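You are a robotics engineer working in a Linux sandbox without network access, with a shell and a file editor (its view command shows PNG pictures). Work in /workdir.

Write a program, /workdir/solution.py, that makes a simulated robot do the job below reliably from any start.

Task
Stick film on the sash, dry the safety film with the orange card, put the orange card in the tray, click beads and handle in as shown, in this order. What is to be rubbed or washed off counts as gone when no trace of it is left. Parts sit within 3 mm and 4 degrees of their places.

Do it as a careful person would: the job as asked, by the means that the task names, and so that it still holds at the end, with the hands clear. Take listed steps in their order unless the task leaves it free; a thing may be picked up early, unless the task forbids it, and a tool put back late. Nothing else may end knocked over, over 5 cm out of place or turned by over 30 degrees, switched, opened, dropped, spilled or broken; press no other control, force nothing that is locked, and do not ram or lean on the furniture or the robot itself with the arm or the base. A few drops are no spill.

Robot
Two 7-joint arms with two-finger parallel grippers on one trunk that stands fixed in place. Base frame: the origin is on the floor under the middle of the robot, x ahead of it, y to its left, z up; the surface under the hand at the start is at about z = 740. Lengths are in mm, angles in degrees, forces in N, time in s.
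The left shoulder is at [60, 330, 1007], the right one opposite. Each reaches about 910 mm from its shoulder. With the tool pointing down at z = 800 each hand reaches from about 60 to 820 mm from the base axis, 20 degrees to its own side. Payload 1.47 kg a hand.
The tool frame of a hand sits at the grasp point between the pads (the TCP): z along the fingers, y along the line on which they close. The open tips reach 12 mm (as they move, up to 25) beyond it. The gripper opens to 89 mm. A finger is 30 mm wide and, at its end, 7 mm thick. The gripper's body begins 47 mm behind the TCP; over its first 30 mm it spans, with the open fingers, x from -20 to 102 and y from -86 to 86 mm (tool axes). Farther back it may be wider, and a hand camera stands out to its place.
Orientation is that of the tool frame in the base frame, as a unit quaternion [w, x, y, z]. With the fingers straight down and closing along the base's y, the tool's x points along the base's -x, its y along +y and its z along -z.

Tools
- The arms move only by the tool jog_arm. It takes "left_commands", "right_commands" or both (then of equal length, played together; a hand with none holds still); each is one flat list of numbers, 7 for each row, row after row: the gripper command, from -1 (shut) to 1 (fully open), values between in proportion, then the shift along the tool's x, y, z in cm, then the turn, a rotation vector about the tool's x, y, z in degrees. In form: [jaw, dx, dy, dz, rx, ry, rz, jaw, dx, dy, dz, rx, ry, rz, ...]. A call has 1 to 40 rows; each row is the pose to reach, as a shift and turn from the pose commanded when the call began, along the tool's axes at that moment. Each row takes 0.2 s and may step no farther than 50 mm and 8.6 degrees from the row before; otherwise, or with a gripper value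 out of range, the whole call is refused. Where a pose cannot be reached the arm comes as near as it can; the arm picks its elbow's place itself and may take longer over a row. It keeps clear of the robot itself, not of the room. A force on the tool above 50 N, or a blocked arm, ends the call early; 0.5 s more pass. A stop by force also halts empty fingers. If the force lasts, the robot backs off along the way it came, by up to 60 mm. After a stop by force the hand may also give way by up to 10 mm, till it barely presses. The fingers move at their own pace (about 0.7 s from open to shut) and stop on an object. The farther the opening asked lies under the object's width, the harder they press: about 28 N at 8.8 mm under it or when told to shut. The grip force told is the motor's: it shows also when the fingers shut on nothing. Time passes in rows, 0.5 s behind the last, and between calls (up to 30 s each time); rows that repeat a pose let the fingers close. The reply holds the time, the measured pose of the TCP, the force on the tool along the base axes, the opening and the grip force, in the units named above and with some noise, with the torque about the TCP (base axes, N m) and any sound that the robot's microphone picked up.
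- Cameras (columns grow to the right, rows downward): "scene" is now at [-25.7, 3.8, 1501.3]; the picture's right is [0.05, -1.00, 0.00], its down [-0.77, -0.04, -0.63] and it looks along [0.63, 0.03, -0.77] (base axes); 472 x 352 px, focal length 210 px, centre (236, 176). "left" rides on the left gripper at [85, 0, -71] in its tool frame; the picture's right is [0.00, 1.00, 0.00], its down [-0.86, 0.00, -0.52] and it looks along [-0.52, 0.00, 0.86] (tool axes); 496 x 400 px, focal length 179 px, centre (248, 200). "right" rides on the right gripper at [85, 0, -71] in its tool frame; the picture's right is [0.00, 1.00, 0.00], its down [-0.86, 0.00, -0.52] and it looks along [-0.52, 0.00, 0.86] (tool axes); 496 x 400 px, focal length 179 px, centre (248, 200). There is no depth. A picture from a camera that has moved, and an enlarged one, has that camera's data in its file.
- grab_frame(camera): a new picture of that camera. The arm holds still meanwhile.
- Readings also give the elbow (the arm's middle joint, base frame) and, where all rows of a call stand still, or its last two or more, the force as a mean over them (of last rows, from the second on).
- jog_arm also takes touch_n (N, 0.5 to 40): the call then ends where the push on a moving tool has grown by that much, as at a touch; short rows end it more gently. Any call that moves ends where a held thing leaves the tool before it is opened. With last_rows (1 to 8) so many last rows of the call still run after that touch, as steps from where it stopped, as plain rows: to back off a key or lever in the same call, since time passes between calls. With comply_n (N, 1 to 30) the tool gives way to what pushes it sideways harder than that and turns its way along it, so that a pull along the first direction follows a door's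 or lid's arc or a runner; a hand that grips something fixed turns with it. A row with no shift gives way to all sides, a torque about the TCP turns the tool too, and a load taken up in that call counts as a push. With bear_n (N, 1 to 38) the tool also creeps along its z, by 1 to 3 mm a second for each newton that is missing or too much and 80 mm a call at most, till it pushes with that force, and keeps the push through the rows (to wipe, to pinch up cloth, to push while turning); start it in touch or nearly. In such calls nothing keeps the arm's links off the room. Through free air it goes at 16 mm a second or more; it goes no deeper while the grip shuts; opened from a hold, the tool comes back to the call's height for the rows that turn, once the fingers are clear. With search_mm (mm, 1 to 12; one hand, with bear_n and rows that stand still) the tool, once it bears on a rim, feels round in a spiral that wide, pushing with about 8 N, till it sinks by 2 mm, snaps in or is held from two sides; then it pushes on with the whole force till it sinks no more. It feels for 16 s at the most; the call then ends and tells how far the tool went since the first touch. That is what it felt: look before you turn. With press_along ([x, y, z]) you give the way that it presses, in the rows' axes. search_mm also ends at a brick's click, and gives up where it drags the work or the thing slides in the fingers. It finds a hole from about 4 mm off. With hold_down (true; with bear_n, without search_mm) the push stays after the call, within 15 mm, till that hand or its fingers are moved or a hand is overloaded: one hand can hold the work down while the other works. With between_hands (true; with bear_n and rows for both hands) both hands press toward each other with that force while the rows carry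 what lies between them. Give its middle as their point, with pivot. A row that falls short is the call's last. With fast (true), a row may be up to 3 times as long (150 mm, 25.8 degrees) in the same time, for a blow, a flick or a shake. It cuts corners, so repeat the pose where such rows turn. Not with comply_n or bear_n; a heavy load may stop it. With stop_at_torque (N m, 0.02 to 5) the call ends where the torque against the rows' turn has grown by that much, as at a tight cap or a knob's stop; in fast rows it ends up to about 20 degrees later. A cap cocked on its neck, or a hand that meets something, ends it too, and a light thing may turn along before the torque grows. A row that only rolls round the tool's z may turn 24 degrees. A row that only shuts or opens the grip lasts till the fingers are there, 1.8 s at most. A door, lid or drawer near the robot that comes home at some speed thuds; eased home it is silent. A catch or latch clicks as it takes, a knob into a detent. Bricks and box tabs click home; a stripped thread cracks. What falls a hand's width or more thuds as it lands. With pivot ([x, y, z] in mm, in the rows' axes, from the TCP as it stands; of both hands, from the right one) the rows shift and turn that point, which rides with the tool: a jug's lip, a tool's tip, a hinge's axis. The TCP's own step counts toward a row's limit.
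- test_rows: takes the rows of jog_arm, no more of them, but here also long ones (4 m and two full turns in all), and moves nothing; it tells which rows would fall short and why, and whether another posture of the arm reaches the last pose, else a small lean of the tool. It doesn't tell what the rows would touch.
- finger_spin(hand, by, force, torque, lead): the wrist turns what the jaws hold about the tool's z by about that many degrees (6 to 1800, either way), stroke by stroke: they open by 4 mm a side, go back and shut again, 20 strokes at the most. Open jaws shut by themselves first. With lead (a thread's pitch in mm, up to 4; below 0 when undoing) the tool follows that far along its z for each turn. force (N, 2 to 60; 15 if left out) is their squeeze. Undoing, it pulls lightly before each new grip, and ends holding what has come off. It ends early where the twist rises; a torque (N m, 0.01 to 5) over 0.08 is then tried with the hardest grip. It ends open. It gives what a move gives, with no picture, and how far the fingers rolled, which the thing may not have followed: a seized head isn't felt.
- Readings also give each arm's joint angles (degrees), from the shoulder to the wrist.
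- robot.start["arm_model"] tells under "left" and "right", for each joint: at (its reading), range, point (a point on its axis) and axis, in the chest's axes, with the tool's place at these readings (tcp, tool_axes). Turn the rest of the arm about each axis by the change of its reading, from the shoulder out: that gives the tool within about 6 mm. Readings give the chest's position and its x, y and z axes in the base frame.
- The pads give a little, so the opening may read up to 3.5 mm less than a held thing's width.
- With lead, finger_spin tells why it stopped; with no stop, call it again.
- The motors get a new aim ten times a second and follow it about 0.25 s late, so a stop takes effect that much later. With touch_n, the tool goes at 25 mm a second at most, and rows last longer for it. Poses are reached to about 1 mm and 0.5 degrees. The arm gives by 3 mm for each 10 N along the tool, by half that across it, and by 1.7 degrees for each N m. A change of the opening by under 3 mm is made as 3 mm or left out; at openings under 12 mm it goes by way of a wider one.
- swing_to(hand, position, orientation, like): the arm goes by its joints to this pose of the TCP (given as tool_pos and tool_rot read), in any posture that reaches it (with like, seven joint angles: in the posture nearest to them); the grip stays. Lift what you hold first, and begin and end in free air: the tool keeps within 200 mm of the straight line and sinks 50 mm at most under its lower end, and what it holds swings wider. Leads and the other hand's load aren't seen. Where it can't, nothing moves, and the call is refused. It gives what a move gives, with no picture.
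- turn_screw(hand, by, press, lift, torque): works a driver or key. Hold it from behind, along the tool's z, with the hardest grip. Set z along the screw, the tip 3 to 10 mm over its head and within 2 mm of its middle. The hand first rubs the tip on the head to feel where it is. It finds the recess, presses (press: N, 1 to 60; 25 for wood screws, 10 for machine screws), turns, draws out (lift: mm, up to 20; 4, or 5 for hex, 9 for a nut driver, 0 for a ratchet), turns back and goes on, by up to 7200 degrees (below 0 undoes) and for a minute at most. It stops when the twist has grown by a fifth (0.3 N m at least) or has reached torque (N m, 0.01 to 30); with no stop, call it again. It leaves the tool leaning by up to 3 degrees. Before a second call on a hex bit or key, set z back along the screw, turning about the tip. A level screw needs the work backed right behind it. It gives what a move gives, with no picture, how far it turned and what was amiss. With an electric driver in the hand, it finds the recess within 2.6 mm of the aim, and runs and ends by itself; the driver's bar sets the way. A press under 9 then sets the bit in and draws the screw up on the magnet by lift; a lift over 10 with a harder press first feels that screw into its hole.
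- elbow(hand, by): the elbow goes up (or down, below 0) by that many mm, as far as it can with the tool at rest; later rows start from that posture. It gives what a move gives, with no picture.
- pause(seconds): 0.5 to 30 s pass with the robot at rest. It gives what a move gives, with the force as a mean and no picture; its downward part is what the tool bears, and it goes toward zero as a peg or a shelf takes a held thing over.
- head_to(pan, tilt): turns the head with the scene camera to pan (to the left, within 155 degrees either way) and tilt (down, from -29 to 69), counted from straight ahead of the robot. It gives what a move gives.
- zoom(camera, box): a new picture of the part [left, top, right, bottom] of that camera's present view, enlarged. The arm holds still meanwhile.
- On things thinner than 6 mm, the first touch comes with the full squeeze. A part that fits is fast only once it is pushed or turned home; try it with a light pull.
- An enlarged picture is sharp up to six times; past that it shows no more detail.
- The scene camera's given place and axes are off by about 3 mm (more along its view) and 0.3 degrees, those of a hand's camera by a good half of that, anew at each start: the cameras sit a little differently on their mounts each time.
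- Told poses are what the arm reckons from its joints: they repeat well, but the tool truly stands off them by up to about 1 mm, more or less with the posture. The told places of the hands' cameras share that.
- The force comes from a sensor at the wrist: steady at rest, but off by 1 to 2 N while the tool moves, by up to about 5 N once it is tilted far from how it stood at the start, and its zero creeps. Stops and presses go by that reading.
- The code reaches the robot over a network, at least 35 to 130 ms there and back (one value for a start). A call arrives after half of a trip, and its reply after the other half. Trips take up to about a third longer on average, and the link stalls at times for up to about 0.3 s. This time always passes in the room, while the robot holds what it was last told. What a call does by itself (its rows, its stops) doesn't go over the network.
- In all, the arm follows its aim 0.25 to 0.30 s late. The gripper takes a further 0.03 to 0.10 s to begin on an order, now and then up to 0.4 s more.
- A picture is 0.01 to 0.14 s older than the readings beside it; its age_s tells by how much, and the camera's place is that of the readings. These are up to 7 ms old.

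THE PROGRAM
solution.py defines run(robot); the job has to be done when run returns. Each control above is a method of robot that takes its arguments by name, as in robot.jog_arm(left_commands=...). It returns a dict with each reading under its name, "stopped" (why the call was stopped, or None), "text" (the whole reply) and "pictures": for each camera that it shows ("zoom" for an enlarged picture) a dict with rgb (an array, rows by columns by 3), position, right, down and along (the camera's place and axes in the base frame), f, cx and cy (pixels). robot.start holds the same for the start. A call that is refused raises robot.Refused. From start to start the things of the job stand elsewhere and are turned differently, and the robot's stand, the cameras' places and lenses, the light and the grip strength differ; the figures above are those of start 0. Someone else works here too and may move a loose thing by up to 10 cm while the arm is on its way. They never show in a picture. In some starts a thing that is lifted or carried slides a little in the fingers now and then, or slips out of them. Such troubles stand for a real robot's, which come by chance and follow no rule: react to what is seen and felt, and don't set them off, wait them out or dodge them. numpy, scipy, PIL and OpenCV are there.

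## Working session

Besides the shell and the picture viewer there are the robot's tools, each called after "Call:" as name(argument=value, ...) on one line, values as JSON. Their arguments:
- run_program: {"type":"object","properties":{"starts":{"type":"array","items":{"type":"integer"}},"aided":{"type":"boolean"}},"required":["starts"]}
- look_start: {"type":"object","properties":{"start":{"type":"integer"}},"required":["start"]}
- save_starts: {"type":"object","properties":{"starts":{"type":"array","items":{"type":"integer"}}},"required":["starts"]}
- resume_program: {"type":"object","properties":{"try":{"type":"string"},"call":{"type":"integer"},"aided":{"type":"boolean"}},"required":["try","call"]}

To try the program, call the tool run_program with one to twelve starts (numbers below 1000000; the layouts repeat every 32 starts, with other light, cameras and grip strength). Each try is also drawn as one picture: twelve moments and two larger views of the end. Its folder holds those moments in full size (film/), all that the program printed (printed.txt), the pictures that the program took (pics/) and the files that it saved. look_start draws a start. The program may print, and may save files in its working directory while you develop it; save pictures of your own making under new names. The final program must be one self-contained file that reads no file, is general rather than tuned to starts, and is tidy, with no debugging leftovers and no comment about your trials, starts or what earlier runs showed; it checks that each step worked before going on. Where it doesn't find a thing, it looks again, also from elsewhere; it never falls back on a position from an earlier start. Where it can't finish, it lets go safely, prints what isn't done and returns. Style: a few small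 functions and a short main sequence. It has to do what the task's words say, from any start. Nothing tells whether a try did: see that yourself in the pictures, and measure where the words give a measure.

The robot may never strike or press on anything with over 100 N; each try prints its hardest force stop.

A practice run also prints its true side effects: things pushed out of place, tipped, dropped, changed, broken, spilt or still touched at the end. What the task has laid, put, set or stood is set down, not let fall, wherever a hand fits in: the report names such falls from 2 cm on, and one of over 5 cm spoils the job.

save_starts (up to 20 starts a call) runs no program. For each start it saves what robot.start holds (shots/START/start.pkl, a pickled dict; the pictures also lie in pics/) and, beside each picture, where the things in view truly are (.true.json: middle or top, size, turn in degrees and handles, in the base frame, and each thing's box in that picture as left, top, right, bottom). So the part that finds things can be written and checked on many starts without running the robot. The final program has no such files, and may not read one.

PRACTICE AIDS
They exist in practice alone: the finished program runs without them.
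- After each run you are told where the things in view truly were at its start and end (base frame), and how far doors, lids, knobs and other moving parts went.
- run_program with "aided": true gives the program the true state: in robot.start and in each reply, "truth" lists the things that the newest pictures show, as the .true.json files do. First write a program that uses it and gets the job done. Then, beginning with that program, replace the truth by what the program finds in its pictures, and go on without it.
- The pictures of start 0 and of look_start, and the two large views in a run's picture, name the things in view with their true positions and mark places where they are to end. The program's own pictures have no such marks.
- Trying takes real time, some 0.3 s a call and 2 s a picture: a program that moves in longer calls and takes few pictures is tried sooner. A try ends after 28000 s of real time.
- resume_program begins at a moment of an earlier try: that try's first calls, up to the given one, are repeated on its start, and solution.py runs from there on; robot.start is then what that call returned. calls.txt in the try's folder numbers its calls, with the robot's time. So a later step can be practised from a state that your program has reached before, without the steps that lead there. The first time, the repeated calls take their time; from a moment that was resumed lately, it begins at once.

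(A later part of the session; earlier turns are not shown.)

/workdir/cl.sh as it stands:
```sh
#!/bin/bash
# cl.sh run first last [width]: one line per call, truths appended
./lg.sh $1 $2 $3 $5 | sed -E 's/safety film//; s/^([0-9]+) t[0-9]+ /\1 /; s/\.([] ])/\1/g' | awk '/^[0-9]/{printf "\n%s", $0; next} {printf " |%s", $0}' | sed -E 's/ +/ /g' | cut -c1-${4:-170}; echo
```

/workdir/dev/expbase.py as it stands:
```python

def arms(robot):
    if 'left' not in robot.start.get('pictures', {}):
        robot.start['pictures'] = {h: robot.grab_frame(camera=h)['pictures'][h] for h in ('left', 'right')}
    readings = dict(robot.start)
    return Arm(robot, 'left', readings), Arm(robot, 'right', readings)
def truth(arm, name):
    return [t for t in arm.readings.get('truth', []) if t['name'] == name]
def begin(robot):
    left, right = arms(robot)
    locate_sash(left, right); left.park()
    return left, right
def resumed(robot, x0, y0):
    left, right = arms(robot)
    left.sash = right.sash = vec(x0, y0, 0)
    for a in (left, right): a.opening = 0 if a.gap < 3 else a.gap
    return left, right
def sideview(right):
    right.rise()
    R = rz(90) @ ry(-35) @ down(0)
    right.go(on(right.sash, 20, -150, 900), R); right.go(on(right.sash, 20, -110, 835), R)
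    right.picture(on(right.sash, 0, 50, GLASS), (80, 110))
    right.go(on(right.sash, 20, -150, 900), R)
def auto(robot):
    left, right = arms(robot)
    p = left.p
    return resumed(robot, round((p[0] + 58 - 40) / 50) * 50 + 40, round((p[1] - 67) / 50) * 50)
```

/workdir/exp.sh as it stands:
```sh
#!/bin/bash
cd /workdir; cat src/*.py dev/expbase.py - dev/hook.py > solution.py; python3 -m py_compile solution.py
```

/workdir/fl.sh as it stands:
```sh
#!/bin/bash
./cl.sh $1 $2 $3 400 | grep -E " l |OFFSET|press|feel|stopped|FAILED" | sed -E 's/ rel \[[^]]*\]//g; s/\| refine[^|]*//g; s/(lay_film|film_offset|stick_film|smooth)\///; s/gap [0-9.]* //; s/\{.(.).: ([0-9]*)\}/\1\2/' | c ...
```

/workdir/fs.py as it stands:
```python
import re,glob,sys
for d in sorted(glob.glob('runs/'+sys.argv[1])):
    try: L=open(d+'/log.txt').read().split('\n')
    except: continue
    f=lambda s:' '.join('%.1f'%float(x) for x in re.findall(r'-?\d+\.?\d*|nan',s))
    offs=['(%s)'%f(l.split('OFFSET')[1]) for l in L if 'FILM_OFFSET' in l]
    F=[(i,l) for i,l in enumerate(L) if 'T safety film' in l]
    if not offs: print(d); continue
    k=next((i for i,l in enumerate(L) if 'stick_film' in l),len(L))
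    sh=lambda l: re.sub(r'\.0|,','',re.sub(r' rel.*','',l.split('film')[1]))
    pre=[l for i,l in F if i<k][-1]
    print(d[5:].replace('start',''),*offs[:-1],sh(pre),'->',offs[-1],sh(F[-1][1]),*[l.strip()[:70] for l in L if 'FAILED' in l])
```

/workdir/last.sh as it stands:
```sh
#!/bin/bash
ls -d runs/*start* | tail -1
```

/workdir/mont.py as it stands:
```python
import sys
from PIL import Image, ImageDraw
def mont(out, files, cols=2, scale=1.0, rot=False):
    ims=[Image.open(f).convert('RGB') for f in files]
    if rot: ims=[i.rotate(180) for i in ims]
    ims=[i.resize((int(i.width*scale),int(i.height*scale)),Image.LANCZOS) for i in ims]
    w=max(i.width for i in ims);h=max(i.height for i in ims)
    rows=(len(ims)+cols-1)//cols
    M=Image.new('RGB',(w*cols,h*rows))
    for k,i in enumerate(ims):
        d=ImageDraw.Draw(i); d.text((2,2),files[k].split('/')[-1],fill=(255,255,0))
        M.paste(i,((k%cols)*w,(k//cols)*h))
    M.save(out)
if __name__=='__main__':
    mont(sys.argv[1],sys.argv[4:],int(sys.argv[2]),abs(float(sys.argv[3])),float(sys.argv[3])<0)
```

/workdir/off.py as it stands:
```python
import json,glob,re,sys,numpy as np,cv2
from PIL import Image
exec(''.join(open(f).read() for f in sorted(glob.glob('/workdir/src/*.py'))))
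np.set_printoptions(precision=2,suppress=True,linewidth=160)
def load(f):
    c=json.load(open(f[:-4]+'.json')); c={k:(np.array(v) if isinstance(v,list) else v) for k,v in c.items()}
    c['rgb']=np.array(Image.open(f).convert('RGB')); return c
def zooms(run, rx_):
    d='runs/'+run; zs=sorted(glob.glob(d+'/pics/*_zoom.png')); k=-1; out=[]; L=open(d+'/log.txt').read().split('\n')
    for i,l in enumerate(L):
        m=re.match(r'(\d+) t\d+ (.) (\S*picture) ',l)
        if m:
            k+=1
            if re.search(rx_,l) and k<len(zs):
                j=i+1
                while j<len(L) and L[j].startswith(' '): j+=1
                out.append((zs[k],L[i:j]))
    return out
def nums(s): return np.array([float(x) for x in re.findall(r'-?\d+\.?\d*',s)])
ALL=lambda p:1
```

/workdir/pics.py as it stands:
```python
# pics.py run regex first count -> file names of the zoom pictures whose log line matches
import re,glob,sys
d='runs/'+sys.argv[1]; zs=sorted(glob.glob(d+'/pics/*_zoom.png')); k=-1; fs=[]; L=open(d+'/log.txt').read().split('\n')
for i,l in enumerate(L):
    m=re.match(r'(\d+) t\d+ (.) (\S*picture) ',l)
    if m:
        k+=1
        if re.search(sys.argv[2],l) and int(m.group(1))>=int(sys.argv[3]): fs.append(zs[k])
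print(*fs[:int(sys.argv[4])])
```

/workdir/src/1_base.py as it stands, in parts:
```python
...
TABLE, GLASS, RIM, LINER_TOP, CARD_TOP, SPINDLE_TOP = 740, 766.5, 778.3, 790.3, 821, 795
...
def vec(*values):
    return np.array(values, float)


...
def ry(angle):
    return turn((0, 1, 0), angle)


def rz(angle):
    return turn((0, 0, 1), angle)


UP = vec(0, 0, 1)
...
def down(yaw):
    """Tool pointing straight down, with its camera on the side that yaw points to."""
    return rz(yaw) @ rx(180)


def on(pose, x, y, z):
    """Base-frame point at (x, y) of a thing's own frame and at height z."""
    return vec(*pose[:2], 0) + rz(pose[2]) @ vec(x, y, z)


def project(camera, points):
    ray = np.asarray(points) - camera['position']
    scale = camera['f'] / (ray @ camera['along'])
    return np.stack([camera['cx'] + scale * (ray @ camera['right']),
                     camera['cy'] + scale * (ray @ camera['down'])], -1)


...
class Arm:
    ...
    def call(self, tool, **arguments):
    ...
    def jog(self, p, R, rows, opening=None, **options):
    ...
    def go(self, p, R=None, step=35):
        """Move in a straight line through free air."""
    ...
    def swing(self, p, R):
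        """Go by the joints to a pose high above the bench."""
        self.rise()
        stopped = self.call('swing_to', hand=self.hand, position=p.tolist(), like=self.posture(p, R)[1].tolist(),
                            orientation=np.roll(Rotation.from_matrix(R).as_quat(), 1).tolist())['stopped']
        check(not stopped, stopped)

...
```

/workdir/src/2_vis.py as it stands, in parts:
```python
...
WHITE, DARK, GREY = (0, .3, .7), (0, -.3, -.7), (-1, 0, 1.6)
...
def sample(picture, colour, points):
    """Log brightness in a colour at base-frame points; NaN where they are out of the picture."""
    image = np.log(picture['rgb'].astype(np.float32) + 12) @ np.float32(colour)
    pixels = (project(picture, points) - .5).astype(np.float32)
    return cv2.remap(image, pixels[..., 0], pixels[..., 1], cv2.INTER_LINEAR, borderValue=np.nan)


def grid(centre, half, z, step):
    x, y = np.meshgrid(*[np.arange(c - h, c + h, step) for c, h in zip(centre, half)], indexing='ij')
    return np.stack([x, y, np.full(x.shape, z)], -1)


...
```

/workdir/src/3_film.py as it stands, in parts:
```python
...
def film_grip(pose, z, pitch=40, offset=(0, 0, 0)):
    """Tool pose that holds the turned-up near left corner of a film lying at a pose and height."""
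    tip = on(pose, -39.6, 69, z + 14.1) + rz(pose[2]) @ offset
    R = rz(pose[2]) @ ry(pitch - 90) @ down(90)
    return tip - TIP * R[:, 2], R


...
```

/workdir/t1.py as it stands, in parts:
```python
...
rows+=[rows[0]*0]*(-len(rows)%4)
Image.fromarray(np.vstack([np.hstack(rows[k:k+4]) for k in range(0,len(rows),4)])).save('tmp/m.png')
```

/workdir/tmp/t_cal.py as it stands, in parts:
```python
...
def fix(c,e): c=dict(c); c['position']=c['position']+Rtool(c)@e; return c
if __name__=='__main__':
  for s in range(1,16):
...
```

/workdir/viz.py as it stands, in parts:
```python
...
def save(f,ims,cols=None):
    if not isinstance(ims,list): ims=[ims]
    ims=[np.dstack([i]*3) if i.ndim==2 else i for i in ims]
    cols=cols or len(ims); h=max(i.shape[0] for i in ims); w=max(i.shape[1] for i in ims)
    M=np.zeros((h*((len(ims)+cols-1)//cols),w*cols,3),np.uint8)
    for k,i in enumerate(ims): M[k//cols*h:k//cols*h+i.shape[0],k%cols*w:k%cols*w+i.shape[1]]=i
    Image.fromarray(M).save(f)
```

Call:
run_program(starts=[104,105,106,107,108,109,110,111,32,33,34,35], aided=true)

```text
start 104: the program ran to its end; ended at 88 s after 50 calls; force stops 0; side effects: sash film is still touched; picture: runs/059_start104/film.png
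truly, at the start (base frame, mm): safety film middle [694.0, 210.0, 790.0], turned -90.0 degrees; orange card middle [513.0, 135.0, 785.0], turned -90.0 degrees; tray top [546.0, 328.0, 744.0], turned -84.0 degrees; long bead middle [562.0, -286.0, 745.0], turned 0.0 degrees; short bead middle [687.0, -490.0, 745.0], turned 42.0 degrees; long bead middle [818.0, -237.0, 745.0], turned -82.0 degrees; short bead middle [509.0, -393.0, 745.0], turned -65.0 degrees; sash handle middle [864.0, -429.0, 749.0], turned 79.0 degrees; small sash middle [640.0, -100.0, 773.0], turned -90.0 degrees; drip tray middle [546.0, 328.0, 751.0], turned -84.0 degrees
truly, at the end (base frame, mm): safety film middle [602.0, -99.0, 801.0], turned -88.0 degrees; orange card middle [513.0, 135.0, 785.0], turned -90.0 degrees; tray top [546.0, 328.0, 744.0], turned -84.0 degrees; long bead middle [562.0, -286.0, 745.0], turned 0.0 degrees; short bead middle [687.0, -490.0, 745.0], turned 42.0 degrees; long bead middle [818.0, -237.0, 745.0], turned -82.0 degrees; short bead middle [509.0, -393.0, 745.0], turned -65.0 degrees; sash handle middle [864.0, -429.0, 749.0], turned 79.0 degrees; small sash middle [640.0, -100.0, 773.0], turned -90.0 degrees; drip tray middle [546.0, 328.0, 751.0], turned -84.0 degrees; sash leaflet middle [971.0, -131.0, 873.0], turned -89.0 degrees

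start 105: the program ran to its end; ended at 86 s after 52 calls; force stops 0; side effects: none; picture: runs/059_start105/film.png
truly, at the start (base frame, mm): safety film middle [694.0, 310.0, 790.0], turned -90.0 degrees; orange card middle [513.0, 235.0, 785.0], turned -90.0 degrees; tray top [521.0, 414.0, 744.0], turned -102.0 degrees; long bead middle [560.0, -447.0, 745.0], turned -78.0 degrees; short bead middle [799.0, -334.0, 745.0], turned -170.0 degrees; long bead middle [674.0, -205.0, 745.0], turned -175.0 degrees; short bead middle [705.0, -311.0, 745.0], turned -143.0 degrees; sash handle middle [479.0, -224.0, 749.0], turned -102.0 degrees; drip tray middle [521.0, 414.0, 751.0], turned -102.0 degrees; small sash middle [640.0, 0.0, 773.0], turned -90.0 degrees
truly, at the end (base frame, mm): safety film middle [639.0, -1.0, 767.0], turned -91.0 degrees; orange card middle [513.0, 235.0, 785.0], turned -90.0 degrees; tray top [521.0, 414.0, 744.0], turned -102.0 degrees; long bead middle [560.0, -447.0, 745.0], turned -78.0 degrees; short bead middle [799.0, -334.0, 745.0], turned -170.0 degrees; long bead middle [674.0, -205.0, 745.0], turned -175.0 degrees; short bead middle [705.0, -311.0, 745.0], turned -143.0 degrees; sash handle middle [479.0, -224.0, 749.0], turned -102.0 degrees; small sash middle [640.0, 0.0, 773.0], turned -90.0 degrees; sash leaflet middle [924.0, -18.0, 873.0], turned -89.0 degrees; drip tray middle [521.0, 414.0, 751.0], turned -102.0 degrees

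start 106: the program ran to its end; ended at 86 s after 48 calls; force stops 0; side effects: none; picture: runs/059_start106/film.png
truly, at the start (base frame, mm): safety film middle [644.0, 160.0, 790.0], turned -90.0 degrees; orange card middle [463.0, 85.0, 785.0], turned -90.0 degrees; tray top [462.0, 248.0, 744.0], turned -81.0 degrees; long bead middle [508.0, -594.0, 745.0], turned -180.0 degrees; short bead middle [706.0, -483.0, 745.0], turned -129.0 degrees; long bead middle [490.0, -348.0, 745.0], turned 176.0 degrees; short bead middle [436.0, -445.0, 745.0], turned 58.0 degrees; sash handle middle [524.0, -453.0, 749.0], turned 84.0 degrees; drip tray middle [462.0, 248.0, 751.0], turned -81.0 degrees; small sash middle [590.0, -150.0, 773.0], turned -90.0 degrees
truly, at the end (base frame, mm): safety film middle [589.0, -151.0, 767.0], turned -91.0 degrees; orange card middle [463.0, 85.0, 785.0], turned -90.0 degrees; tray top [462.0, 248.0, 744.0], turned -81.0 degrees; long bead middle [508.0, -594.0, 745.0], turned -180.0 degrees; short bead middle [706.0, -483.0, 745.0], turned -129.0 degrees; long bead middle [490.0, -348.0, 745.0], turned 176.0 degrees; short bead middle [436.0, -445.0, 745.0], turned 58.0 degrees; sash handle middle [524.0, -453.0, 749.0], turned 84.0 degrees; small sash middle [589.0, -150.0, 773.0], turned -90.0 degrees; drip tray middle [462.0, 248.0, 751.0], turned -81.0 degrees; sash leaflet middle [937.0, -180.0, 873.0], turned -89.0 degrees

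start 107: the program ran to its end; ended at 89 s after 52 calls; force stops 0; side effects: none; picture: runs/059_start107/film.png
truly, at the start (base frame, mm): safety film middle [594.0, 210.0, 790.0], turned -90.0 degrees; orange card middle [413.0, 135.0, 785.0], turned -90.0 degrees; tray top [453.0, 336.0, 744.0], turned -99.0 degrees; long bead middle [531.0, -474.0, 745.0], turned 113.0 degrees; short bead middle [481.0, -305.0, 745.0], turned 79.0 degrees; long bead middle [625.0, -447.0, 745.0], turned 91.0 degrees; short bead middle [709.0, -316.0, 745.0], turned 2.0 degrees; sash handle middle [410.0, -413.0, 749.0], turned 10.0 degrees; small sash middle [540.0, -100.0, 773.0], turned -90.0 degrees; drip tray middle [453.0, 336.0, 751.0], turned -99.0 degrees
truly, at the end (base frame, mm): safety film middle [540.0, -101.0, 767.0], turned -91.0 degrees; orange card middle [413.0, 135.0, 785.0], turned -90.0 degrees; tray top [453.0, 336.0, 744.0], turned -99.0 degrees; long bead middle [531.0, -474.0, 745.0], turned 113.0 degrees; short bead middle [481.0, -305.0, 745.0], turned 79.0 degrees; long bead middle [625.0, -447.0, 745.0], turned 91.0 degrees; short bead middle [709.0, -316.0, 745.0], turned 2.0 degrees; sash handle middle [410.0, -413.0, 749.0], turned 10.0 degrees; small sash middle [540.0, -100.0, 773.0], turned -90.0 degrees; drip tray middle [453.0, 336.0, 751.0], turned -99.0 degrees; sash leaflet middle [878.0, -171.0, 873.0], turned -95.0 degrees

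start 108: the program ran to its end; ended at 86 s after 50 calls; force stops 0; side effects: sash film is still touched; picture: runs/059_start108/film.png
truly, at the start (base frame, mm): safety film middle [644.0, 260.0, 790.0], turned -90.0 degrees; orange card middle [463.0, 185.0, 785.0], turned -90.0 degrees; tray top [481.0, 383.0, 744.0], turned -68.0 degrees; long bead middle [562.0, -332.0, 745.0], turned -170.0 degrees; short bead middle [532.0, -257.0, 745.0], turned 103.0 degrees; long bead middle [793.0, -402.0, 745.0], turned -11.0 degrees; short bead middle [444.0, -158.0, 745.0], turned 180.0 degrees; sash handle middle [624.0, -424.0, 749.0], turned -171.0 degrees; small sash middle [590.0, -50.0, 773.0], turned -90.0 degrees; drip tray middle [481.0, 383.0, 751.0], turned -68.0 degrees; sash leaflet middle [841.0, -88.0, 873.0], turned -99.0 degrees
truly, at the end (base frame, mm): safety film middle [552.0, -49.0, 801.0], turned -89.0 degrees; orange card middle [463.0, 185.0, 785.0], turned -90.0 degrees; tray top [481.0, 383.0, 744.0], turned -68.0 degrees; long bead middle [562.0, -332.0, 745.0], turned -170.0 degrees; short bead middle [532.0, -257.0, 745.0], turned 103.0 degrees; long bead middle [793.0, -402.0, 745.0], turned -11.0 degrees; short bead middle [444.0, -158.0, 745.0], turned 180.0 degrees; sash handle middle [624.0, -424.0, 749.0], turned -171.0 degrees; small sash middle [590.0, -50.0, 773.0], turned -90.0 degrees; sash leaflet middle [841.0, -88.0, 873.0], turned -99.0 degrees; drip tray middle [481.0, 383.0, 751.0], turned -68.0 degrees

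start 109: the program ran to its end; ended at 88 s after 54 calls; force stops 0; side effects: sash film is still touched; picture: runs/059_start109/film.png
truly, at the start (base frame, mm): safety film middle [694.0, 160.0, 790.0], turned -90.0 degrees; orange card middle [513.0, 85.0, 785.0], turned -90.0 degrees; tray top [557.0, 251.0, 744.0], turned -72.0 degrees; long bead middle [723.0, -474.0, 750.0], turned -93.0 degrees; short bead middle [579.0, -467.0, 745.0], turned 177.0 degrees; long bead middle [821.0, -228.0, 745.0], turned 75.0 degrees; short bead middle [491.0, -496.0, 745.0], turned 106.0 degrees; sash handle middle [647.0, -413.0, 749.0], turned -119.0 degrees; drip tray middle [557.0, 251.0, 751.0], turned -72.0 degrees; small sash middle [640.0, -150.0, 773.0], turned -90.0 degrees
truly, at the end (base frame, mm): safety film middle [602.0, -149.0, 802.0], turned -89.0 degrees; orange card middle [513.0, 85.0, 785.0], turned -90.0 degrees; tray top [557.0, 251.0, 744.0], turned -72.0 degrees; long bead middle [723.0, -474.0, 750.0], turned -93.0 degrees; short bead middle [579.0, -467.0, 745.0], turned 177.0 degrees; long bead middle [821.0, -228.0, 745.0], turned 75.0 degrees; short bead middle [491.0, -496.0, 745.0], turned 106.0 degrees; sash handle middle [647.0, -413.0, 749.0], turned -119.0 degrees; small sash middle [640.0, -150.0, 773.0], turned -90.0 degrees; drip tray middle [557.0, 251.0, 751.0], turned -72.0 degrees; sash leaflet middle [1006.0, -162.0, 873.0], turned -91.0 degrees

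start 110: the program ran to its end; ended at 87 s after 50 calls; force stops 0; side effects: sash film is still touched; picture: runs/059_start110/film.png
truly, at the start (base frame, mm): safety film middle [644.0, 210.0, 790.0], turned -90.0 degrees; orange card middle [463.0, 135.0, 785.0], turned -90.0 degrees; tray top [512.0, 303.0, 744.0], turned -71.0 degrees; long bead middle [523.0, -483.0, 745.0], turned 153.0 degrees; short bead middle [721.0, -379.0, 745.0], turned 139.0 degrees; long bead middle [810.0, -322.0, 745.0], turned -85.0 degrees; short bead middle [441.0, -155.0, 745.0], turned -4.0 degrees; sash handle middle [512.0, -385.0, 749.0], turned -180.0 degrees; drip tray middle [512.0, 303.0, 751.0], turned -71.0 degrees
truly, at the end (base frame, mm): safety film middle [552.0, -99.0, 800.0], turned -88.0 degrees; orange card middle [463.0, 135.0, 785.0], turned -90.0 degrees; tray top [512.0, 303.0, 744.0], turned -71.0 degrees; long bead middle [523.0, -483.0, 745.0], turned 153.0 degrees; short bead middle [721.0, -379.0, 745.0], turned 139.0 degrees; long bead middle [810.0, -322.0, 745.0], turned -85.0 degrees; short bead middle [441.0, -155.0, 745.0], turned -4.0 degrees; sash handle middle [512.0, -385.0, 749.0], turned -180.0 degrees; small sash middle [590.0, -100.0, 773.0], turned -90.0 degrees; drip tray middle [512.0, 303.0, 751.0], turned -71.0 degrees; sash leaflet middle [946.0, -96.0, 873.0], turned -89.0 degrees

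start 111: the program ran to its end; ended at 133 s after 86 calls; force stops 0; side effects: none; picture: runs/059_start111/film.png
truly, at the start (base frame, mm): safety film middle [694.0, 160.0, 790.0], turned -90.0 degrees; orange card middle [513.0, 85.0, 785.0], turned -90.0 degrees; tray top [552.0, 271.0, 744.0], turned -64.0 degrees; long bead middle [533.0, -589.0, 745.0], turned -143.0 degrees; short bead middle [481.0, -401.0, 745.0], turned 155.0 degrees; long bead middle [641.0, -377.0, 745.0], turned 154.0 degrees; short bead middle [768.0, -577.0, 745.0], turned -152.0 degrees; sash handle middle [654.0, -474.0, 749.0], turned -160.0 degrees
truly, at the end (base frame, mm): safety film middle [638.0, -151.0, 768.0], turned -90.0 degrees; orange card middle [513.0, 85.0, 785.0], turned -90.0 degrees; tray top [552.0, 271.0, 744.0], turned -64.0 degrees; long bead middle [533.0, -589.0, 745.0], turned -143.0 degrees; short bead middle [481.0, -401.0, 745.0], turned 155.0 degrees; long bead middle [641.0, -377.0, 745.0], turned 154.0 degrees; short bead middle [768.0, -577.0, 745.0], turned -152.0 degrees; sash handle middle [654.0, -474.0, 749.0], turned -160.0 degrees; small sash middle [640.0, -150.0, 773.0], turned -90.0 degrees; sash leaflet middle [918.0, -173.0, 873.0], turned -96.0 degrees; drip tray middle [552.0, 271.0, 751.0], turned -64.0 degrees

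start 32: the program ran to its end; ended at 85 s after 50 calls; force stops 0; side effects: sash film is still touched; picture: runs/059_start32/film.png
truly, at the start (base frame, mm): safety film middle [644.0, 210.0, 790.0], turned -90.0 degrees; orange card middle [463.0, 135.0, 785.0], turned -90.0 degrees; tray top [512.0, 312.0, 744.0], turned -102.0 degrees; long bead middle [779.0, -457.0, 745.0], turned -91.0 degrees; short bead middle [423.0, -88.0, 745.0], turned -173.0 degrees; long bead middle [735.0, -357.0, 745.0], turned -88.0 degrees; short bead middle [438.0, -338.0, 745.0], turned 168.0 degrees; sash handle middle [617.0, -383.0, 749.0], turned 42.0 degrees; drip tray middle [512.0, 312.0, 751.0], turned -102.0 degrees; small sash middle [590.0, -100.0, 773.0], turned -90.0 degrees
truly, at the end (base frame, mm): safety film middle [552.0, -95.0, 802.0], turned -90.0 degrees; orange card middle [463.0, 135.0, 785.0], turned -90.0 degrees; tray top [512.0, 312.0, 744.0], turned -102.0 degrees; long bead middle [779.0, -457.0, 745.0], turned -91.0 degrees; short bead middle [423.0, -88.0, 745.0], turned -173.0 degrees; long bead middle [735.0, -357.0, 745.0], turned -88.0 degrees; short bead middle [438.0, -338.0, 745.0], turned 168.0 degrees; sash handle middle [617.0, -383.0, 749.0], turned 42.0 degrees; small sash middle [590.0, -100.0, 773.0], turned -90.0 degrees; drip tray middle [512.0, 312.0, 751.0], turned -102.0 degrees; sash leaflet middle [910.0, -101.0, 873.0], turned -91.0 degrees

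start 33: the program ran to its end; ended at 82 s after 48 calls; force stops 0; side effects: none; picture: runs/059_start33/film.png
truly, at the start (base frame, mm): safety film middle [644.0, 210.0, 790.0], turned -90.0 degrees; orange card middle [463.0, 135.0, 785.0], turned -90.0 degrees; tray top [458.0, 302.0, 744.0], turned -87.0 degrees; long bead middle [491.0, -311.0, 745.0], turned -4.0 degrees; short bead middle [538.0, -455.0, 745.0], turned -3.0 degrees; long bead middle [738.0, -444.0, 750.0], turned -94.0 degrees; short bead middle [439.0, -118.0, 745.0], turned -1.0 degrees; sash handle middle [788.0, -418.0, 749.0], turned 104.0 degrees; small sash middle [590.0, -100.0, 773.0], turned -90.0 degrees; drip tray middle [458.0, 302.0, 751.0], turned -87.0 degrees
truly, at the end (base frame, mm): safety film middle [589.0, -101.0, 767.0], turned -91.0 degrees; orange card middle [463.0, 135.0, 785.0], turned -90.0 degrees; tray top [458.0, 302.0, 744.0], turned -87.0 degrees; long bead middle [491.0, -311.0, 745.0], turned -4.0 degrees; short bead middle [538.0, -455.0, 745.0], turned -3.0 degrees; long bead middle [738.0, -444.0, 750.0], turned -94.0 degrees; short bead middle [439.0, -118.0, 745.0], turned -1.0 degrees; sash handle middle [788.0, -418.0, 749.0], turned 104.0 degrees; small sash middle [590.0, -100.0, 773.0], turned -90.0 degrees; drip tray middle [458.0, 302.0, 751.0], turned -87.0 degrees; sash leaflet middle [925.0, -104.0, 873.0], turned -90.0 degrees

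start 34: the program ran to its end; ended at 87 s after 48 calls; force stops 0; side effects: none; picture: runs/059_start34/film.png
truly, at the start (base frame, mm): safety film middle [644.0, 310.0, 790.0], turned -90.0 degrees; orange card middle [463.0, 235.0, 785.0], turned -90.0 degrees; tray top [512.0, 432.0, 744.0], turned -101.0 degrees; long bead middle [666.0, -368.0, 745.0], turned -114.0 degrees; short bead middle [452.0, -220.0, 745.0], turned 71.0 degrees; long bead middle [767.0, -136.0, 745.0], turned -106.0 degrees; short bead middle [428.0, -57.0, 745.0], turned -170.0 degrees; sash handle middle [483.0, -342.0, 749.0], turned -128.0 degrees
truly, at the end (base frame, mm): safety film middle [589.0, -1.0, 767.0], turned -91.0 degrees; orange card middle [463.0, 235.0, 785.0], turned -90.0 degrees; tray top [512.0, 432.0, 744.0], turned -101.0 degrees; long bead middle [666.0, -368.0, 745.0], turned -114.0 degrees; short bead middle [452.0, -220.0, 745.0], turned 71.0 degrees; long bead middle [767.0, -136.0, 745.0], turned -106.0 degrees; short bead middle [428.0, -57.0, 745.0], turned -170.0 degrees; sash handle middle [483.0, -342.0, 749.0], turned -128.0 degrees; small sash middle [590.0, 0.0, 773.0], turned -90.0 degrees; drip tray middle [512.0, 432.0, 751.0], turned -101.0 degrees; sash leaflet middle [935.0, -13.0, 873.0], turned -88.0 degrees

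start 35: the program ran to its end; ended at 85 s after 50 calls; force stops 0; side effects: none; picture: runs/059_start35/film.png
truly, at the start (base frame, mm): safety film middle [594.0, 160.0, 790.0], turned -90.0 degrees; orange card middle [413.0, 85.0, 785.0], turned -90.0 degrees; tray top [434.0, 233.0, 744.0], turned -89.0 degrees; long bead middle [592.0, -569.0, 745.0], turned 17.0 degrees; short bead middle [380.0, -224.0, 745.0], turned 164.0 degrees; long bead middle [678.0, -410.0, 745.0], turned 67.0 degrees; short bead middle [590.0, -411.0, 745.0], turned 9.0 degrees; sash handle middle [497.0, -393.0, 749.0], turned -44.0 degrees; drip tray middle [434.0, 233.0, 751.0], turned -89.0 degrees; small sash middle [540.0, -150.0, 773.0], turned -90.0 degrees
truly, at the end (base frame, mm): safety film middle [540.0, -151.0, 767.0], turned -90.0 degrees; orange card middle [413.0, 85.0, 785.0], turned -90.0 degrees; tray top [434.0, 233.0, 744.0], turned -89.0 degrees; long bead middle [592.0, -569.0, 745.0], turned 17.0 degrees; short bead middle [380.0, -224.0, 745.0], turned 164.0 degrees; long bead middle [678.0, -410.0, 745.0], turned 67.0 degrees; short bead middle [590.0, -411.0, 745.0], turned 9.0 degrees; sash handle middle [497.0, -393.0, 749.0], turned -44.0 degrees; small sash middle [540.0, -150.0, 773.0], turned -90.0 degrees; drip tray middle [434.0, 233.0, 751.0], turned -89.0 degrees; sash leaflet middle [853.0, -145.0, 873.0], turned -87.0 degrees
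```

```bash
cd /workdir; python3 fs.py '059*'
```

```text
059_104 (0.8 -1.5 -0.3) (-0.2 -0.5 -0.2)  (602 -99 801) -88 25 (766 836) -> (0.1 0.3 -0.0)  (602 -99 801) -88 24 (766 836)
059_105 (0.0 -1.1 -0.8) (-0.1 -1.2 -0.7) (-0.1 -1.2 -0.7)  (639 -1 767) -91 0 (766 767) -> (0.0 -1.1 -0.9)  (639 -1 767) -91 0 (766 767)
059_106 (-0.0 -1.4 -0.5)  (589 -151 767) -91 0 (766 767) -> (-0.1 -1.1 -0.6)  (589 -151 767) -91 0 (766 767)
059_107 (0.3 -1.6 -0.4) (0.3 -1.7 -0.3) (0.4 -1.6 -0.3)  (540 -101 767) -91 1 (766 768) -> (0.5 -1.4 -0.6)  (540 -101 767) -91 1 (766 768)
059_108 (1.4 0.3 -0.6) (0.2 -0.8 -0.4)  (552 -49 801) -89 25 (766 836) -> (0.1 0.4 -0.0)  (552 -49 801) -89 24 (766 836)
059_109 (0.5 -0.4 -0.8) (-1.4 -1.1 -0.8) (-1.3 -0.8 -0.8) (-1.3 -0.8 -0.8)  (602 -149 802) -89 25 (766 837) -> (-0.1 0.6 -0.1)  (602 -149 802) -89 25 (766 837)
059_110 (0.2 -0.5 -0.8) (-0.9 -0.5 -0.9)  (552 -99 800) -88 25 (766 834) -> (0.1 0.4 -0.0)  (552 -99 800) -88 25 (766 834)
059_111 (2.2 0.6 0.5) (2.0 0.6 0.6) (1.7 0.3 0.7) (1.6 0.0 0.9) (1.7 -0.4 0.9) (1.7 -0.4 0.9) (1.7 -0.5 0.9) (1.7 -0.5 0.9) (1.7 -0.4 0.9) (2.0 -0.8 0.0) (1.1 -0.6 0.1)  (638 -151 768) -90 0 (766 769) -> (-1.7 -0.6 -0.0)  (638 -151 768) -90 0 (766 769)
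059_32 (0.1 -4.7 -0.1) (-0.1 -1.4 0.1)  (552 -95 802) -90 19 (766 837) -> (-0.1 0.5 -0.1)  (552 -95 802) -90 18 (766 837)
059_33 (-0.2 -1.4 -0.6)  (589 -101 767) -91 0 (766 767) -> (-0.3 -1.3 -0.6)  (589 -101 767) -91 0 (766 767)
059_34 (-0.3 -1.1 -0.4)  (589 -1 767) -91 1 (766 768) -> (0.1 -0.8 -0.8)  (589 -1 767) -91 1 (766 768)
059_35 (0.1 -1.6 -0.2) (0.1 -1.4 -0.1)  (540 -151 767) -90 0 (766 768) -> (0.3 -1.4 -0.5)  (540 -151 767) -90 0 (766 768)
```

```bash
cd /workdir; for s in 104 108 109 110 32 105 107; do ./fl.sh 059_start$s 42 60 | grep -E "l (grip|go)" | tr '\n' ' ' | cut -c1-200; echo; done; cat > tmp/fe.py <<'E'
import sys,re,glob; sys.path.insert(0,'/workdir')
from off import *
def cases(pat):
    for d in sorted(glob.glob('runs/'+pat)):
        out=[]
        for z,ls in zooms(d[5:],'film_offset'):
            rec=[x for x in ls if 'refine' in x]
            out.append((d[5:],z,nums(rec[0].split(']')[0])))
        yield out
def strip(pic,rec,right=False):
    ys=np.arange(104,-104,-.4); xs=np.arange(74,60,-.25)
    G=np.stack([*np.meshgrid(xs,ys,indexing='ij'),np.full((len(xs),len(ys)),GLASS+.5)],-1)
    if right:
        ys=np.arange(-104,-90,.25); xs=np.arange(74,-74,-.4)
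        Y,X=np.meshgrid(ys,xs,indexing='ij'); G=np.stack([X,Y,np.full(X.shape,GLASS+.5)],-1)
    P=on(rec,0,0,0)+G@rz(rec[2]).T
    px=(project(pic,P)-.5).astype(np.float32)
    return cv2.remap(pic['rgb'],px[...,0],px[...,1],cv2.INTER_CUBIC)
if __name__=='__main__':
    rows=[]
    for out in cases('059*'):
        for d,z,rec in ([out[0],out[-2],out[-1]] if '111' in out[0][0] else out[-2:] if out[0][0][-2:] in('04','35','33') else out[-2:-1]):
            pic=load(z); im=np.hstack([strip(pic,rec),strip(pic,rec,1)]); im=np.clip((im.astype(float)*(128/np.median(im))-128)*1.6+128,0,255).astype(np.uint8)
            cv2.putText(im,d[-3:],(2,52),0,.5,(255,255,0),1); rows.append(im)
    Image.fromarray(np.vstack(rows)).save('tmp/m.png')
E
python3 tmp/fe.py
```

```text
48 l grip [580.9 -31 803] F [1 1 0] | T (639, -99, 783) -89 2 (766, 799) 49 l go [542.5 -31.1 834.8] F [1 1 0] | T (602, -99, 801) -88 25 (766, 836) |stick_film 

48 l grip [531.5 17.8 803.2] F [0 -1 0] | T (589, -49, 783) -89 3 (766, 799) 49 l go [493.2 18.4 835.2] F [0 -1 0] | T (552, -49, 801) -89 25 (766, 836) |stick_film 

52 l grip [581 -81.5 802.7] F [-2 1 0] | T (638, -149, 782) -89 5 (766, 798) 53 l go [543.4 -80.8 835.1] F [-2 1 0] | T (602, -149, 802) -89 25 (766, 837) |stick_film 

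48 l grip [532.3 -32.9 803.1] F [0 0 0] | T (588, -99, 783) -89 3 (766, 799) 49 l go [494 -33.1 835.2] F [0 0 0] | T (552, -99, 800) -88 25 (766, 834) |stick_film 

48 l grip [533 -27.4 803] F [-1 0 0] | T (588, -98, 785) -90 3 (766, 803) 49 l go [494.7 -27.3 834.7] F [-1 0 0] | T (552, -95, 802) -90 19 (766, 837) |stick_film 

50 l grip [581.4 69.1 802.7] F [1 -1 0] | T (639, 0, 784) -91 15 (766, 801) 51 l go [543 68.6 835.1] F [1 0 0] | T (639, -1, 767) -91 0 (766, 767) |stick_film 

50 l grip [481.6 -29.6 804.4] F [0 0 0] | T (540, -101, 781) -91 1 (766, 796) 51 l go [443.5 -29.8 837] F [0 0 0] | T (540, -101, 767) -91 1 (766, 768) |stick_film 
```

View /workdir/tmp/m.png

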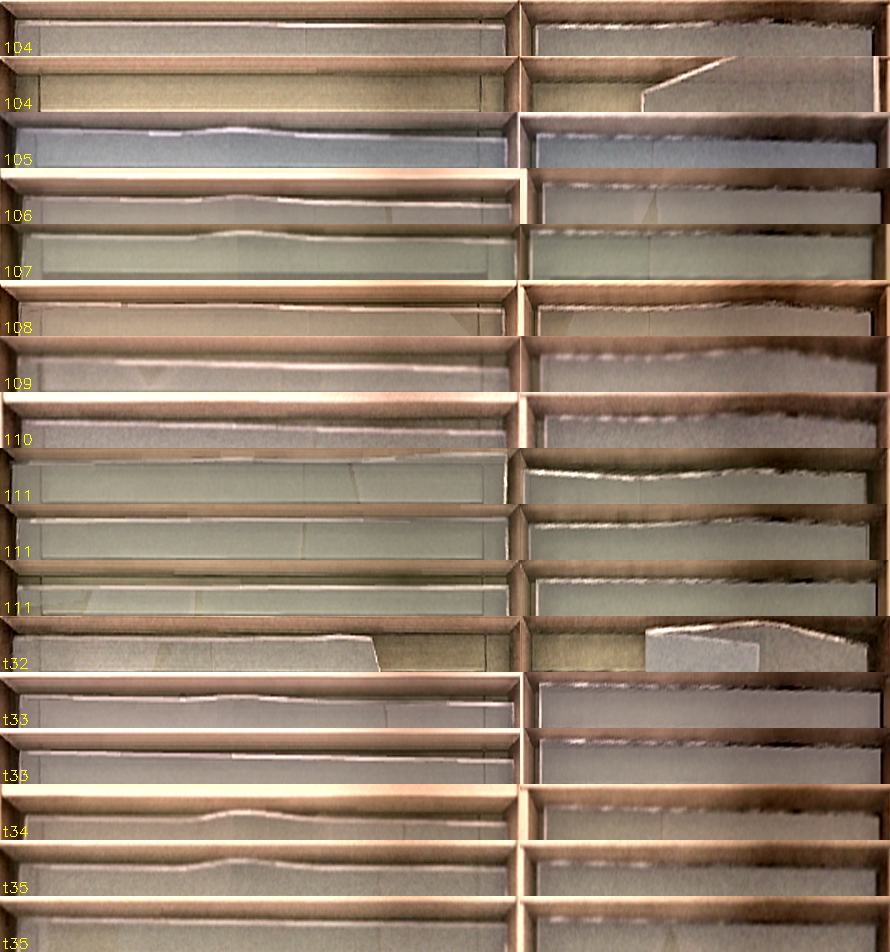

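```bash
cd /workdir; ./fl.sh 059_start32 29 50;  ./fl.sh 059_start33 33 42; python3 mont.py tmp/m.png 2 1 $(python3 pics.py 059_start32 'film_offset' 40 2)
```

```text
29 l peel_film/go [586.4 280.5 820.1] F [0 0 0] | T (644, 210, 797) -90 0 (790, 804)
30 l peel_film/go [585.4 279.7 819.6] F [-1 0 0] | T (644, 210, 796) -90 0 (790, 803)
31 l peel_film/grip [586.4 279.3 819.7] F [0 0 0] | T (644, 210, 805) -90 0 (790, 820)
32 l peel_film [588.9 274.3 849] F [-1 -3 -1] | T (644, 209, 817) -90 18 (784, 850)
33 l peel_film/go [586.3 231 929.9] F [-1 0 0] | T (614, 179, 856) -119 54 (783, 930)
34 l peel_film/go [586 197.4 996.7] F [-1 0 0] | T (642, 165, 930) -104 58 (862, 997)
35 l go [537.6 -141.4 987.3] F [-1 0 0] | T (591, -169, 918) -109 62 (848, 987)
36 l go [536.2 -139.9 940.9] F [-1 1 0] | T (589, -170, 872) -109 60 (802, 941)
37 l go [536.1 -101.3 917.5] F [-1 0 0] | T (567, -137, 844) -126 60 (766, 921)
38 l go [533.8 -70 885.8] F [-1 0 0] | T (571, -129, 826) -97 39 (766, 886)
39 l go [533.2 -45.5 849.5] F [-1 0 0] | T (579, -113, 808) -104 49 (766, 849)
40 l go [533.7 -35.1 819.2] F [-1 0 0] | T (589, -106, 793) -95 25 (766, 819)
41 l go [533.3 -31.5 811.7] F [-1 0 0] | T (589, -103, 789) -91 17 (766, 811)
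42 l feel t2 [533.4 -31.3 803] F [-1 0 0] | T (591, -102, 785) -90 8 (766, 803)
45 r picture [532.2 -108.5 927.7] F [0 0 0] | FILM_OFFSET [0.08 -4.69 -0.06]
46 l align_film [532.6 -28.4 802.9] F [-1 -2 0] | T (590, -97, 784) -90 8 (766, 802)
47 r picture [532.3 -108.5 928.1] F [0 0 0] | FILM_OFFSET [-0.12 -1.44 0.05]
48 l grip [533 -27.4 803] F [-1 0 0] | T (588, -98, 785) -90 3 (766, 803)
49 l go [494.7 -27.3 834.7] F [-1 0 0] | T (552, -95, 802) -90 19 (766, 837) |stick_film
50 r picture [532.3 -108.4 928] F [0 0 0] | T (552, -95, 802) -90 18 (766, 837) | FILM_OFFSET [-0.05 0.51 -0.06]
33 l peel_film/go [585.2 231.1 930.5] F [0 0 -1] | T (609, 178, 855) -121 56 (780, 930)
34 l peel_film/go [585.2 197.8 996.2] F [0 0 -2] | T (608, 162, 925) -134 65 (844, 1007)
35 l go [535.8 -141.2 986.4] F [0 0 -1] | T (565, -173, 912) -133 64 (832, 992)
36 l go [535.2 -139.9 940.9] F [0 0 -2] | T (564, -174, 867) -132 63 (787, 947)
37 l go [534.6 -100.8 917.1] F [0 0 -2] | T (564, -150, 850) -126 59 (778, 922)
38 l go [532.8 -69.3 886.5] F [0 0 -2] | T (562, -134, 827) -121 55 (766, 887)
39 l go [533.3 -45.5 849.6] F [-1 0 -1] | T (580, -115, 808) -104 41 (766, 849)
40 l go [533 -35 818.5] F [0 0 -1] | T (590, -106, 792) -96 23 (766, 818)
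41 l go [532.1 -30.9 813] F [0 0 0] | T (589, -101, 789) -93 15 (766, 812)
42 l feel t2 [532.2 -30.1 802.2] F [0 1 -1] | T (589, -101, 784) -91 6 (766, 801)
```

View /workdir/tmp/m.png

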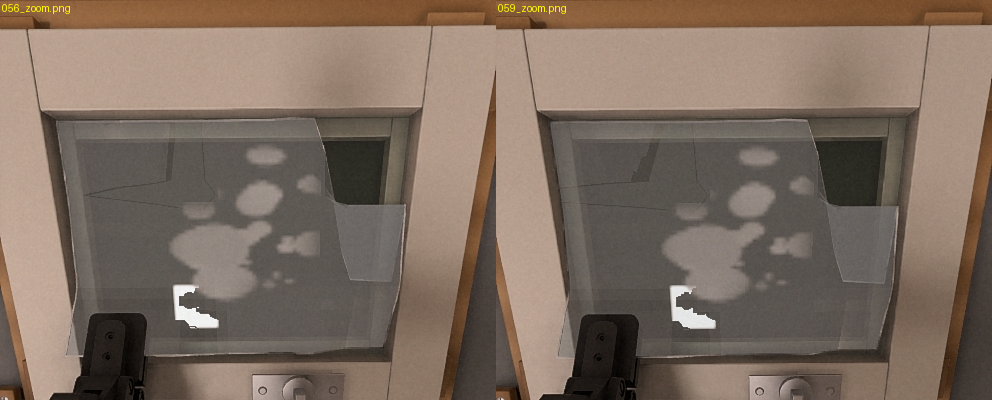

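```bash
cd /workdir; ./exp.sh <<'E'
def run(robot):
    left, right = resumed(robot, 590, -100)
    film = vec(644, 210, 0)
    def peek():
        picture = left.call('zoom', camera='scene', box=[150, 110, 250, 200]); right.picture(vec(630, 190, 830), (150, 150))
    R = rz(80) @ ry(-40) @ down(0)
    right.swing(vec(640, -130, 900), R)
    left.jog(left.p + 30 * UP, left.R, 40, comply_n=1.5); peek()
    left.go(*film_grip(film, LINER_TOP, offset=(0, -50, 110)), step=6); peek()
    left.go(*film_grip(film, LINER_TOP, 15, (5, -82, 186)), step=15); peek()
E
```

```text
(no output)
```

Call:
resume_program(try="059_start32", call=31, aided=true)

```text
start 32: the program ran to its end; ended at 63 s after 12 calls; force stops 0; side effects: sash film is still touched; sash film does not stay where it was left; picture: runs/060_start32/film.png
truly, at the start (base frame, mm): safety film middle [644.0, 210.0, 790.0], turned -90.0 degrees; orange card middle [463.0, 135.0, 785.0], turned -90.0 degrees; tray top [512.0, 312.0, 744.0], turned -102.0 degrees; long bead middle [779.0, -457.0, 745.0], turned -91.0 degrees; short bead middle [423.0, -88.0, 745.0], turned -173.0 degrees; long bead middle [735.0, -357.0, 745.0], turned -88.0 degrees; short bead middle [438.0, -338.0, 745.0], turned 168.0 degrees; sash handle middle [617.0, -383.0, 749.0], turned 42.0 degrees; drip tray middle [512.0, 312.0, 751.0], turned -102.0 degrees; small sash middle [590.0, -100.0, 773.0], turned -90.0 degrees
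truly, at the end (base frame, mm): safety film middle [646.0, 169.0, 932.0], turned -99.0 degrees; orange card middle [463.0, 135.0, 785.0], turned -90.0 degrees; tray top [512.0, 312.0, 744.0], turned -102.0 degrees; long bead middle [779.0, -457.0, 745.0], turned -91.0 degrees; short bead middle [423.0, -88.0, 745.0], turned -173.0 degrees; long bead middle [735.0, -357.0, 745.0], turned -88.0 degrees; short bead middle [438.0, -338.0, 745.0], turned 168.0 degrees; sash handle middle [617.0, -383.0, 749.0], turned 42.0 degrees; small sash middle [590.0, -100.0, 773.0], turned -90.0 degrees; sash leaflet middle [910.0, -101.0, 873.0], turned -91.0 degrees; drip tray middle [512.0, 312.0, 751.0], turned -102.0 degrees; glazing packer box middle [910.0, 390.0, 766.0], turned -81.0 degrees
```

```bash
cd /workdir; r=$(basename $(./last.sh)); ./fl.sh $r 1 99;  python3 mont.py tmp/m.png 3 .8 $(ls runs/$r/pics/*_zoom.png | tail -6 | awk '{a[NR]=$0} END{print a[1],a[3],a[5],a[2],a[4],a[6]}')
```

```text
2 l [589.4 277.4 849.7] F [0 0 0] | T (644, 212, 820) -92 20 (788, 851)
3 l peek [589.4 277.4 849.7] F [0 0 0] | T (644, 211, 819) -93 21 (787, 851)
5 l go [585.8 226.9 929.2] F [-1 0 -1] | T (617, 177, 855) -117 54 (781, 929)
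6 l peek [585.8 226.9 929.2] F [-1 0 -1] | T (617, 177, 855) -117 54 (781, 930)
8 l go [585.3 196.2 996.8] F [-1 0 0] | T (645, 163, 933) -99 57 (868, 997)
9 l peek [585.3 196.2 996.8] F [-1 0 0] | T (646, 167, 932) -99 60 (866, 997)
```

View /workdir/tmp/m.png

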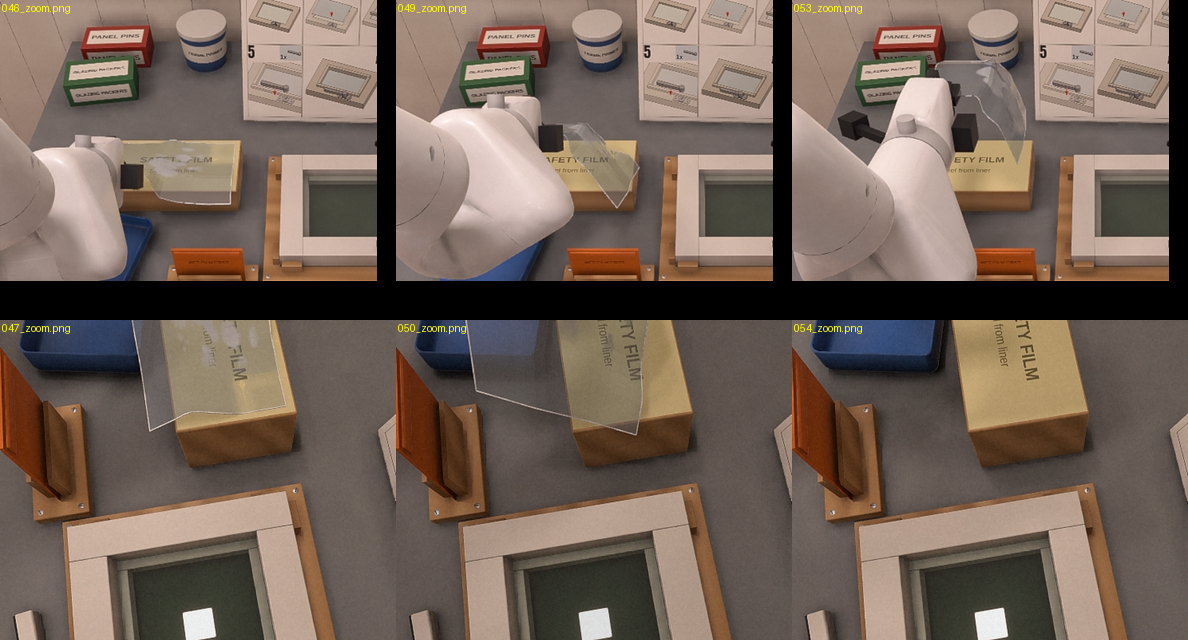

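```bash
cd /workdir; cat > tmp/cv.py <<'E'
import sys; sys.path.insert(0,'/workdir'); sys.path.insert(0,'/workdir/tmp')
from fe import *
for pat in ('059*','058*','055*'):
  for out in cases(pat):
    r=[]
    for d,z,rec in out[:1]+out[-2:]:
        pic=load(z)
        G=grid((0,0),(55,85),GLASS,1)
        v=cv2.blur(sample(pic,WHITE,on(rec,0,0,0)+G@rz(rec[2]).T),(9,9))
        m=(G[...,0]>-20)|(G[...,1]<35)
        r.append('%.2f'%(np.nanmin(v[m])-np.nanmedian(v[m])))
    print(d[4:].replace('start',''),*r,end=' | ')
  print()
E
python3 tmp/cv.py
```

```text
104 -0.17 -0.18 -0.64 | 105 -0.11 -0.10 -0.04 | 106 -0.21 -0.21 -0.17 | 107 -0.12 -0.11 -0.10 | 108 -0.19 -0.20 -0.63 | 109 -0.17 -0.17 -0.63 | 110 -0.19 -0.20 -0.63 | 111 -0.20 -0.15 -0.20 | 32 -0.70 -0.72 -0.64 | 33 -0.12 -0.12 -0.05 | 34 -0.16 -0.16 -0.10 | 35 -0.16 -0.17 -0.20 | 
101 -0.21 -0.23 -0.07 | 104 -0.20 -0.17 -0.17 | 105 -0.17 -0.14 -0.11 | 106 -0.17 -0.19 -0.06 | 107 -0.18 -0.75 -0.12 | 68 -0.17 -0.17 -0.05 | 73 -0.16 -0.16 -0.05 | 97 -0.16 -0.16 -0.05 | 
101 -0.20 -0.25 -0.25 | 68 -0.21 -0.20 -0.16 | 73 -0.19 -0.19 -0.51 | 97 -0.22 -0.20 -0.21 | 
```

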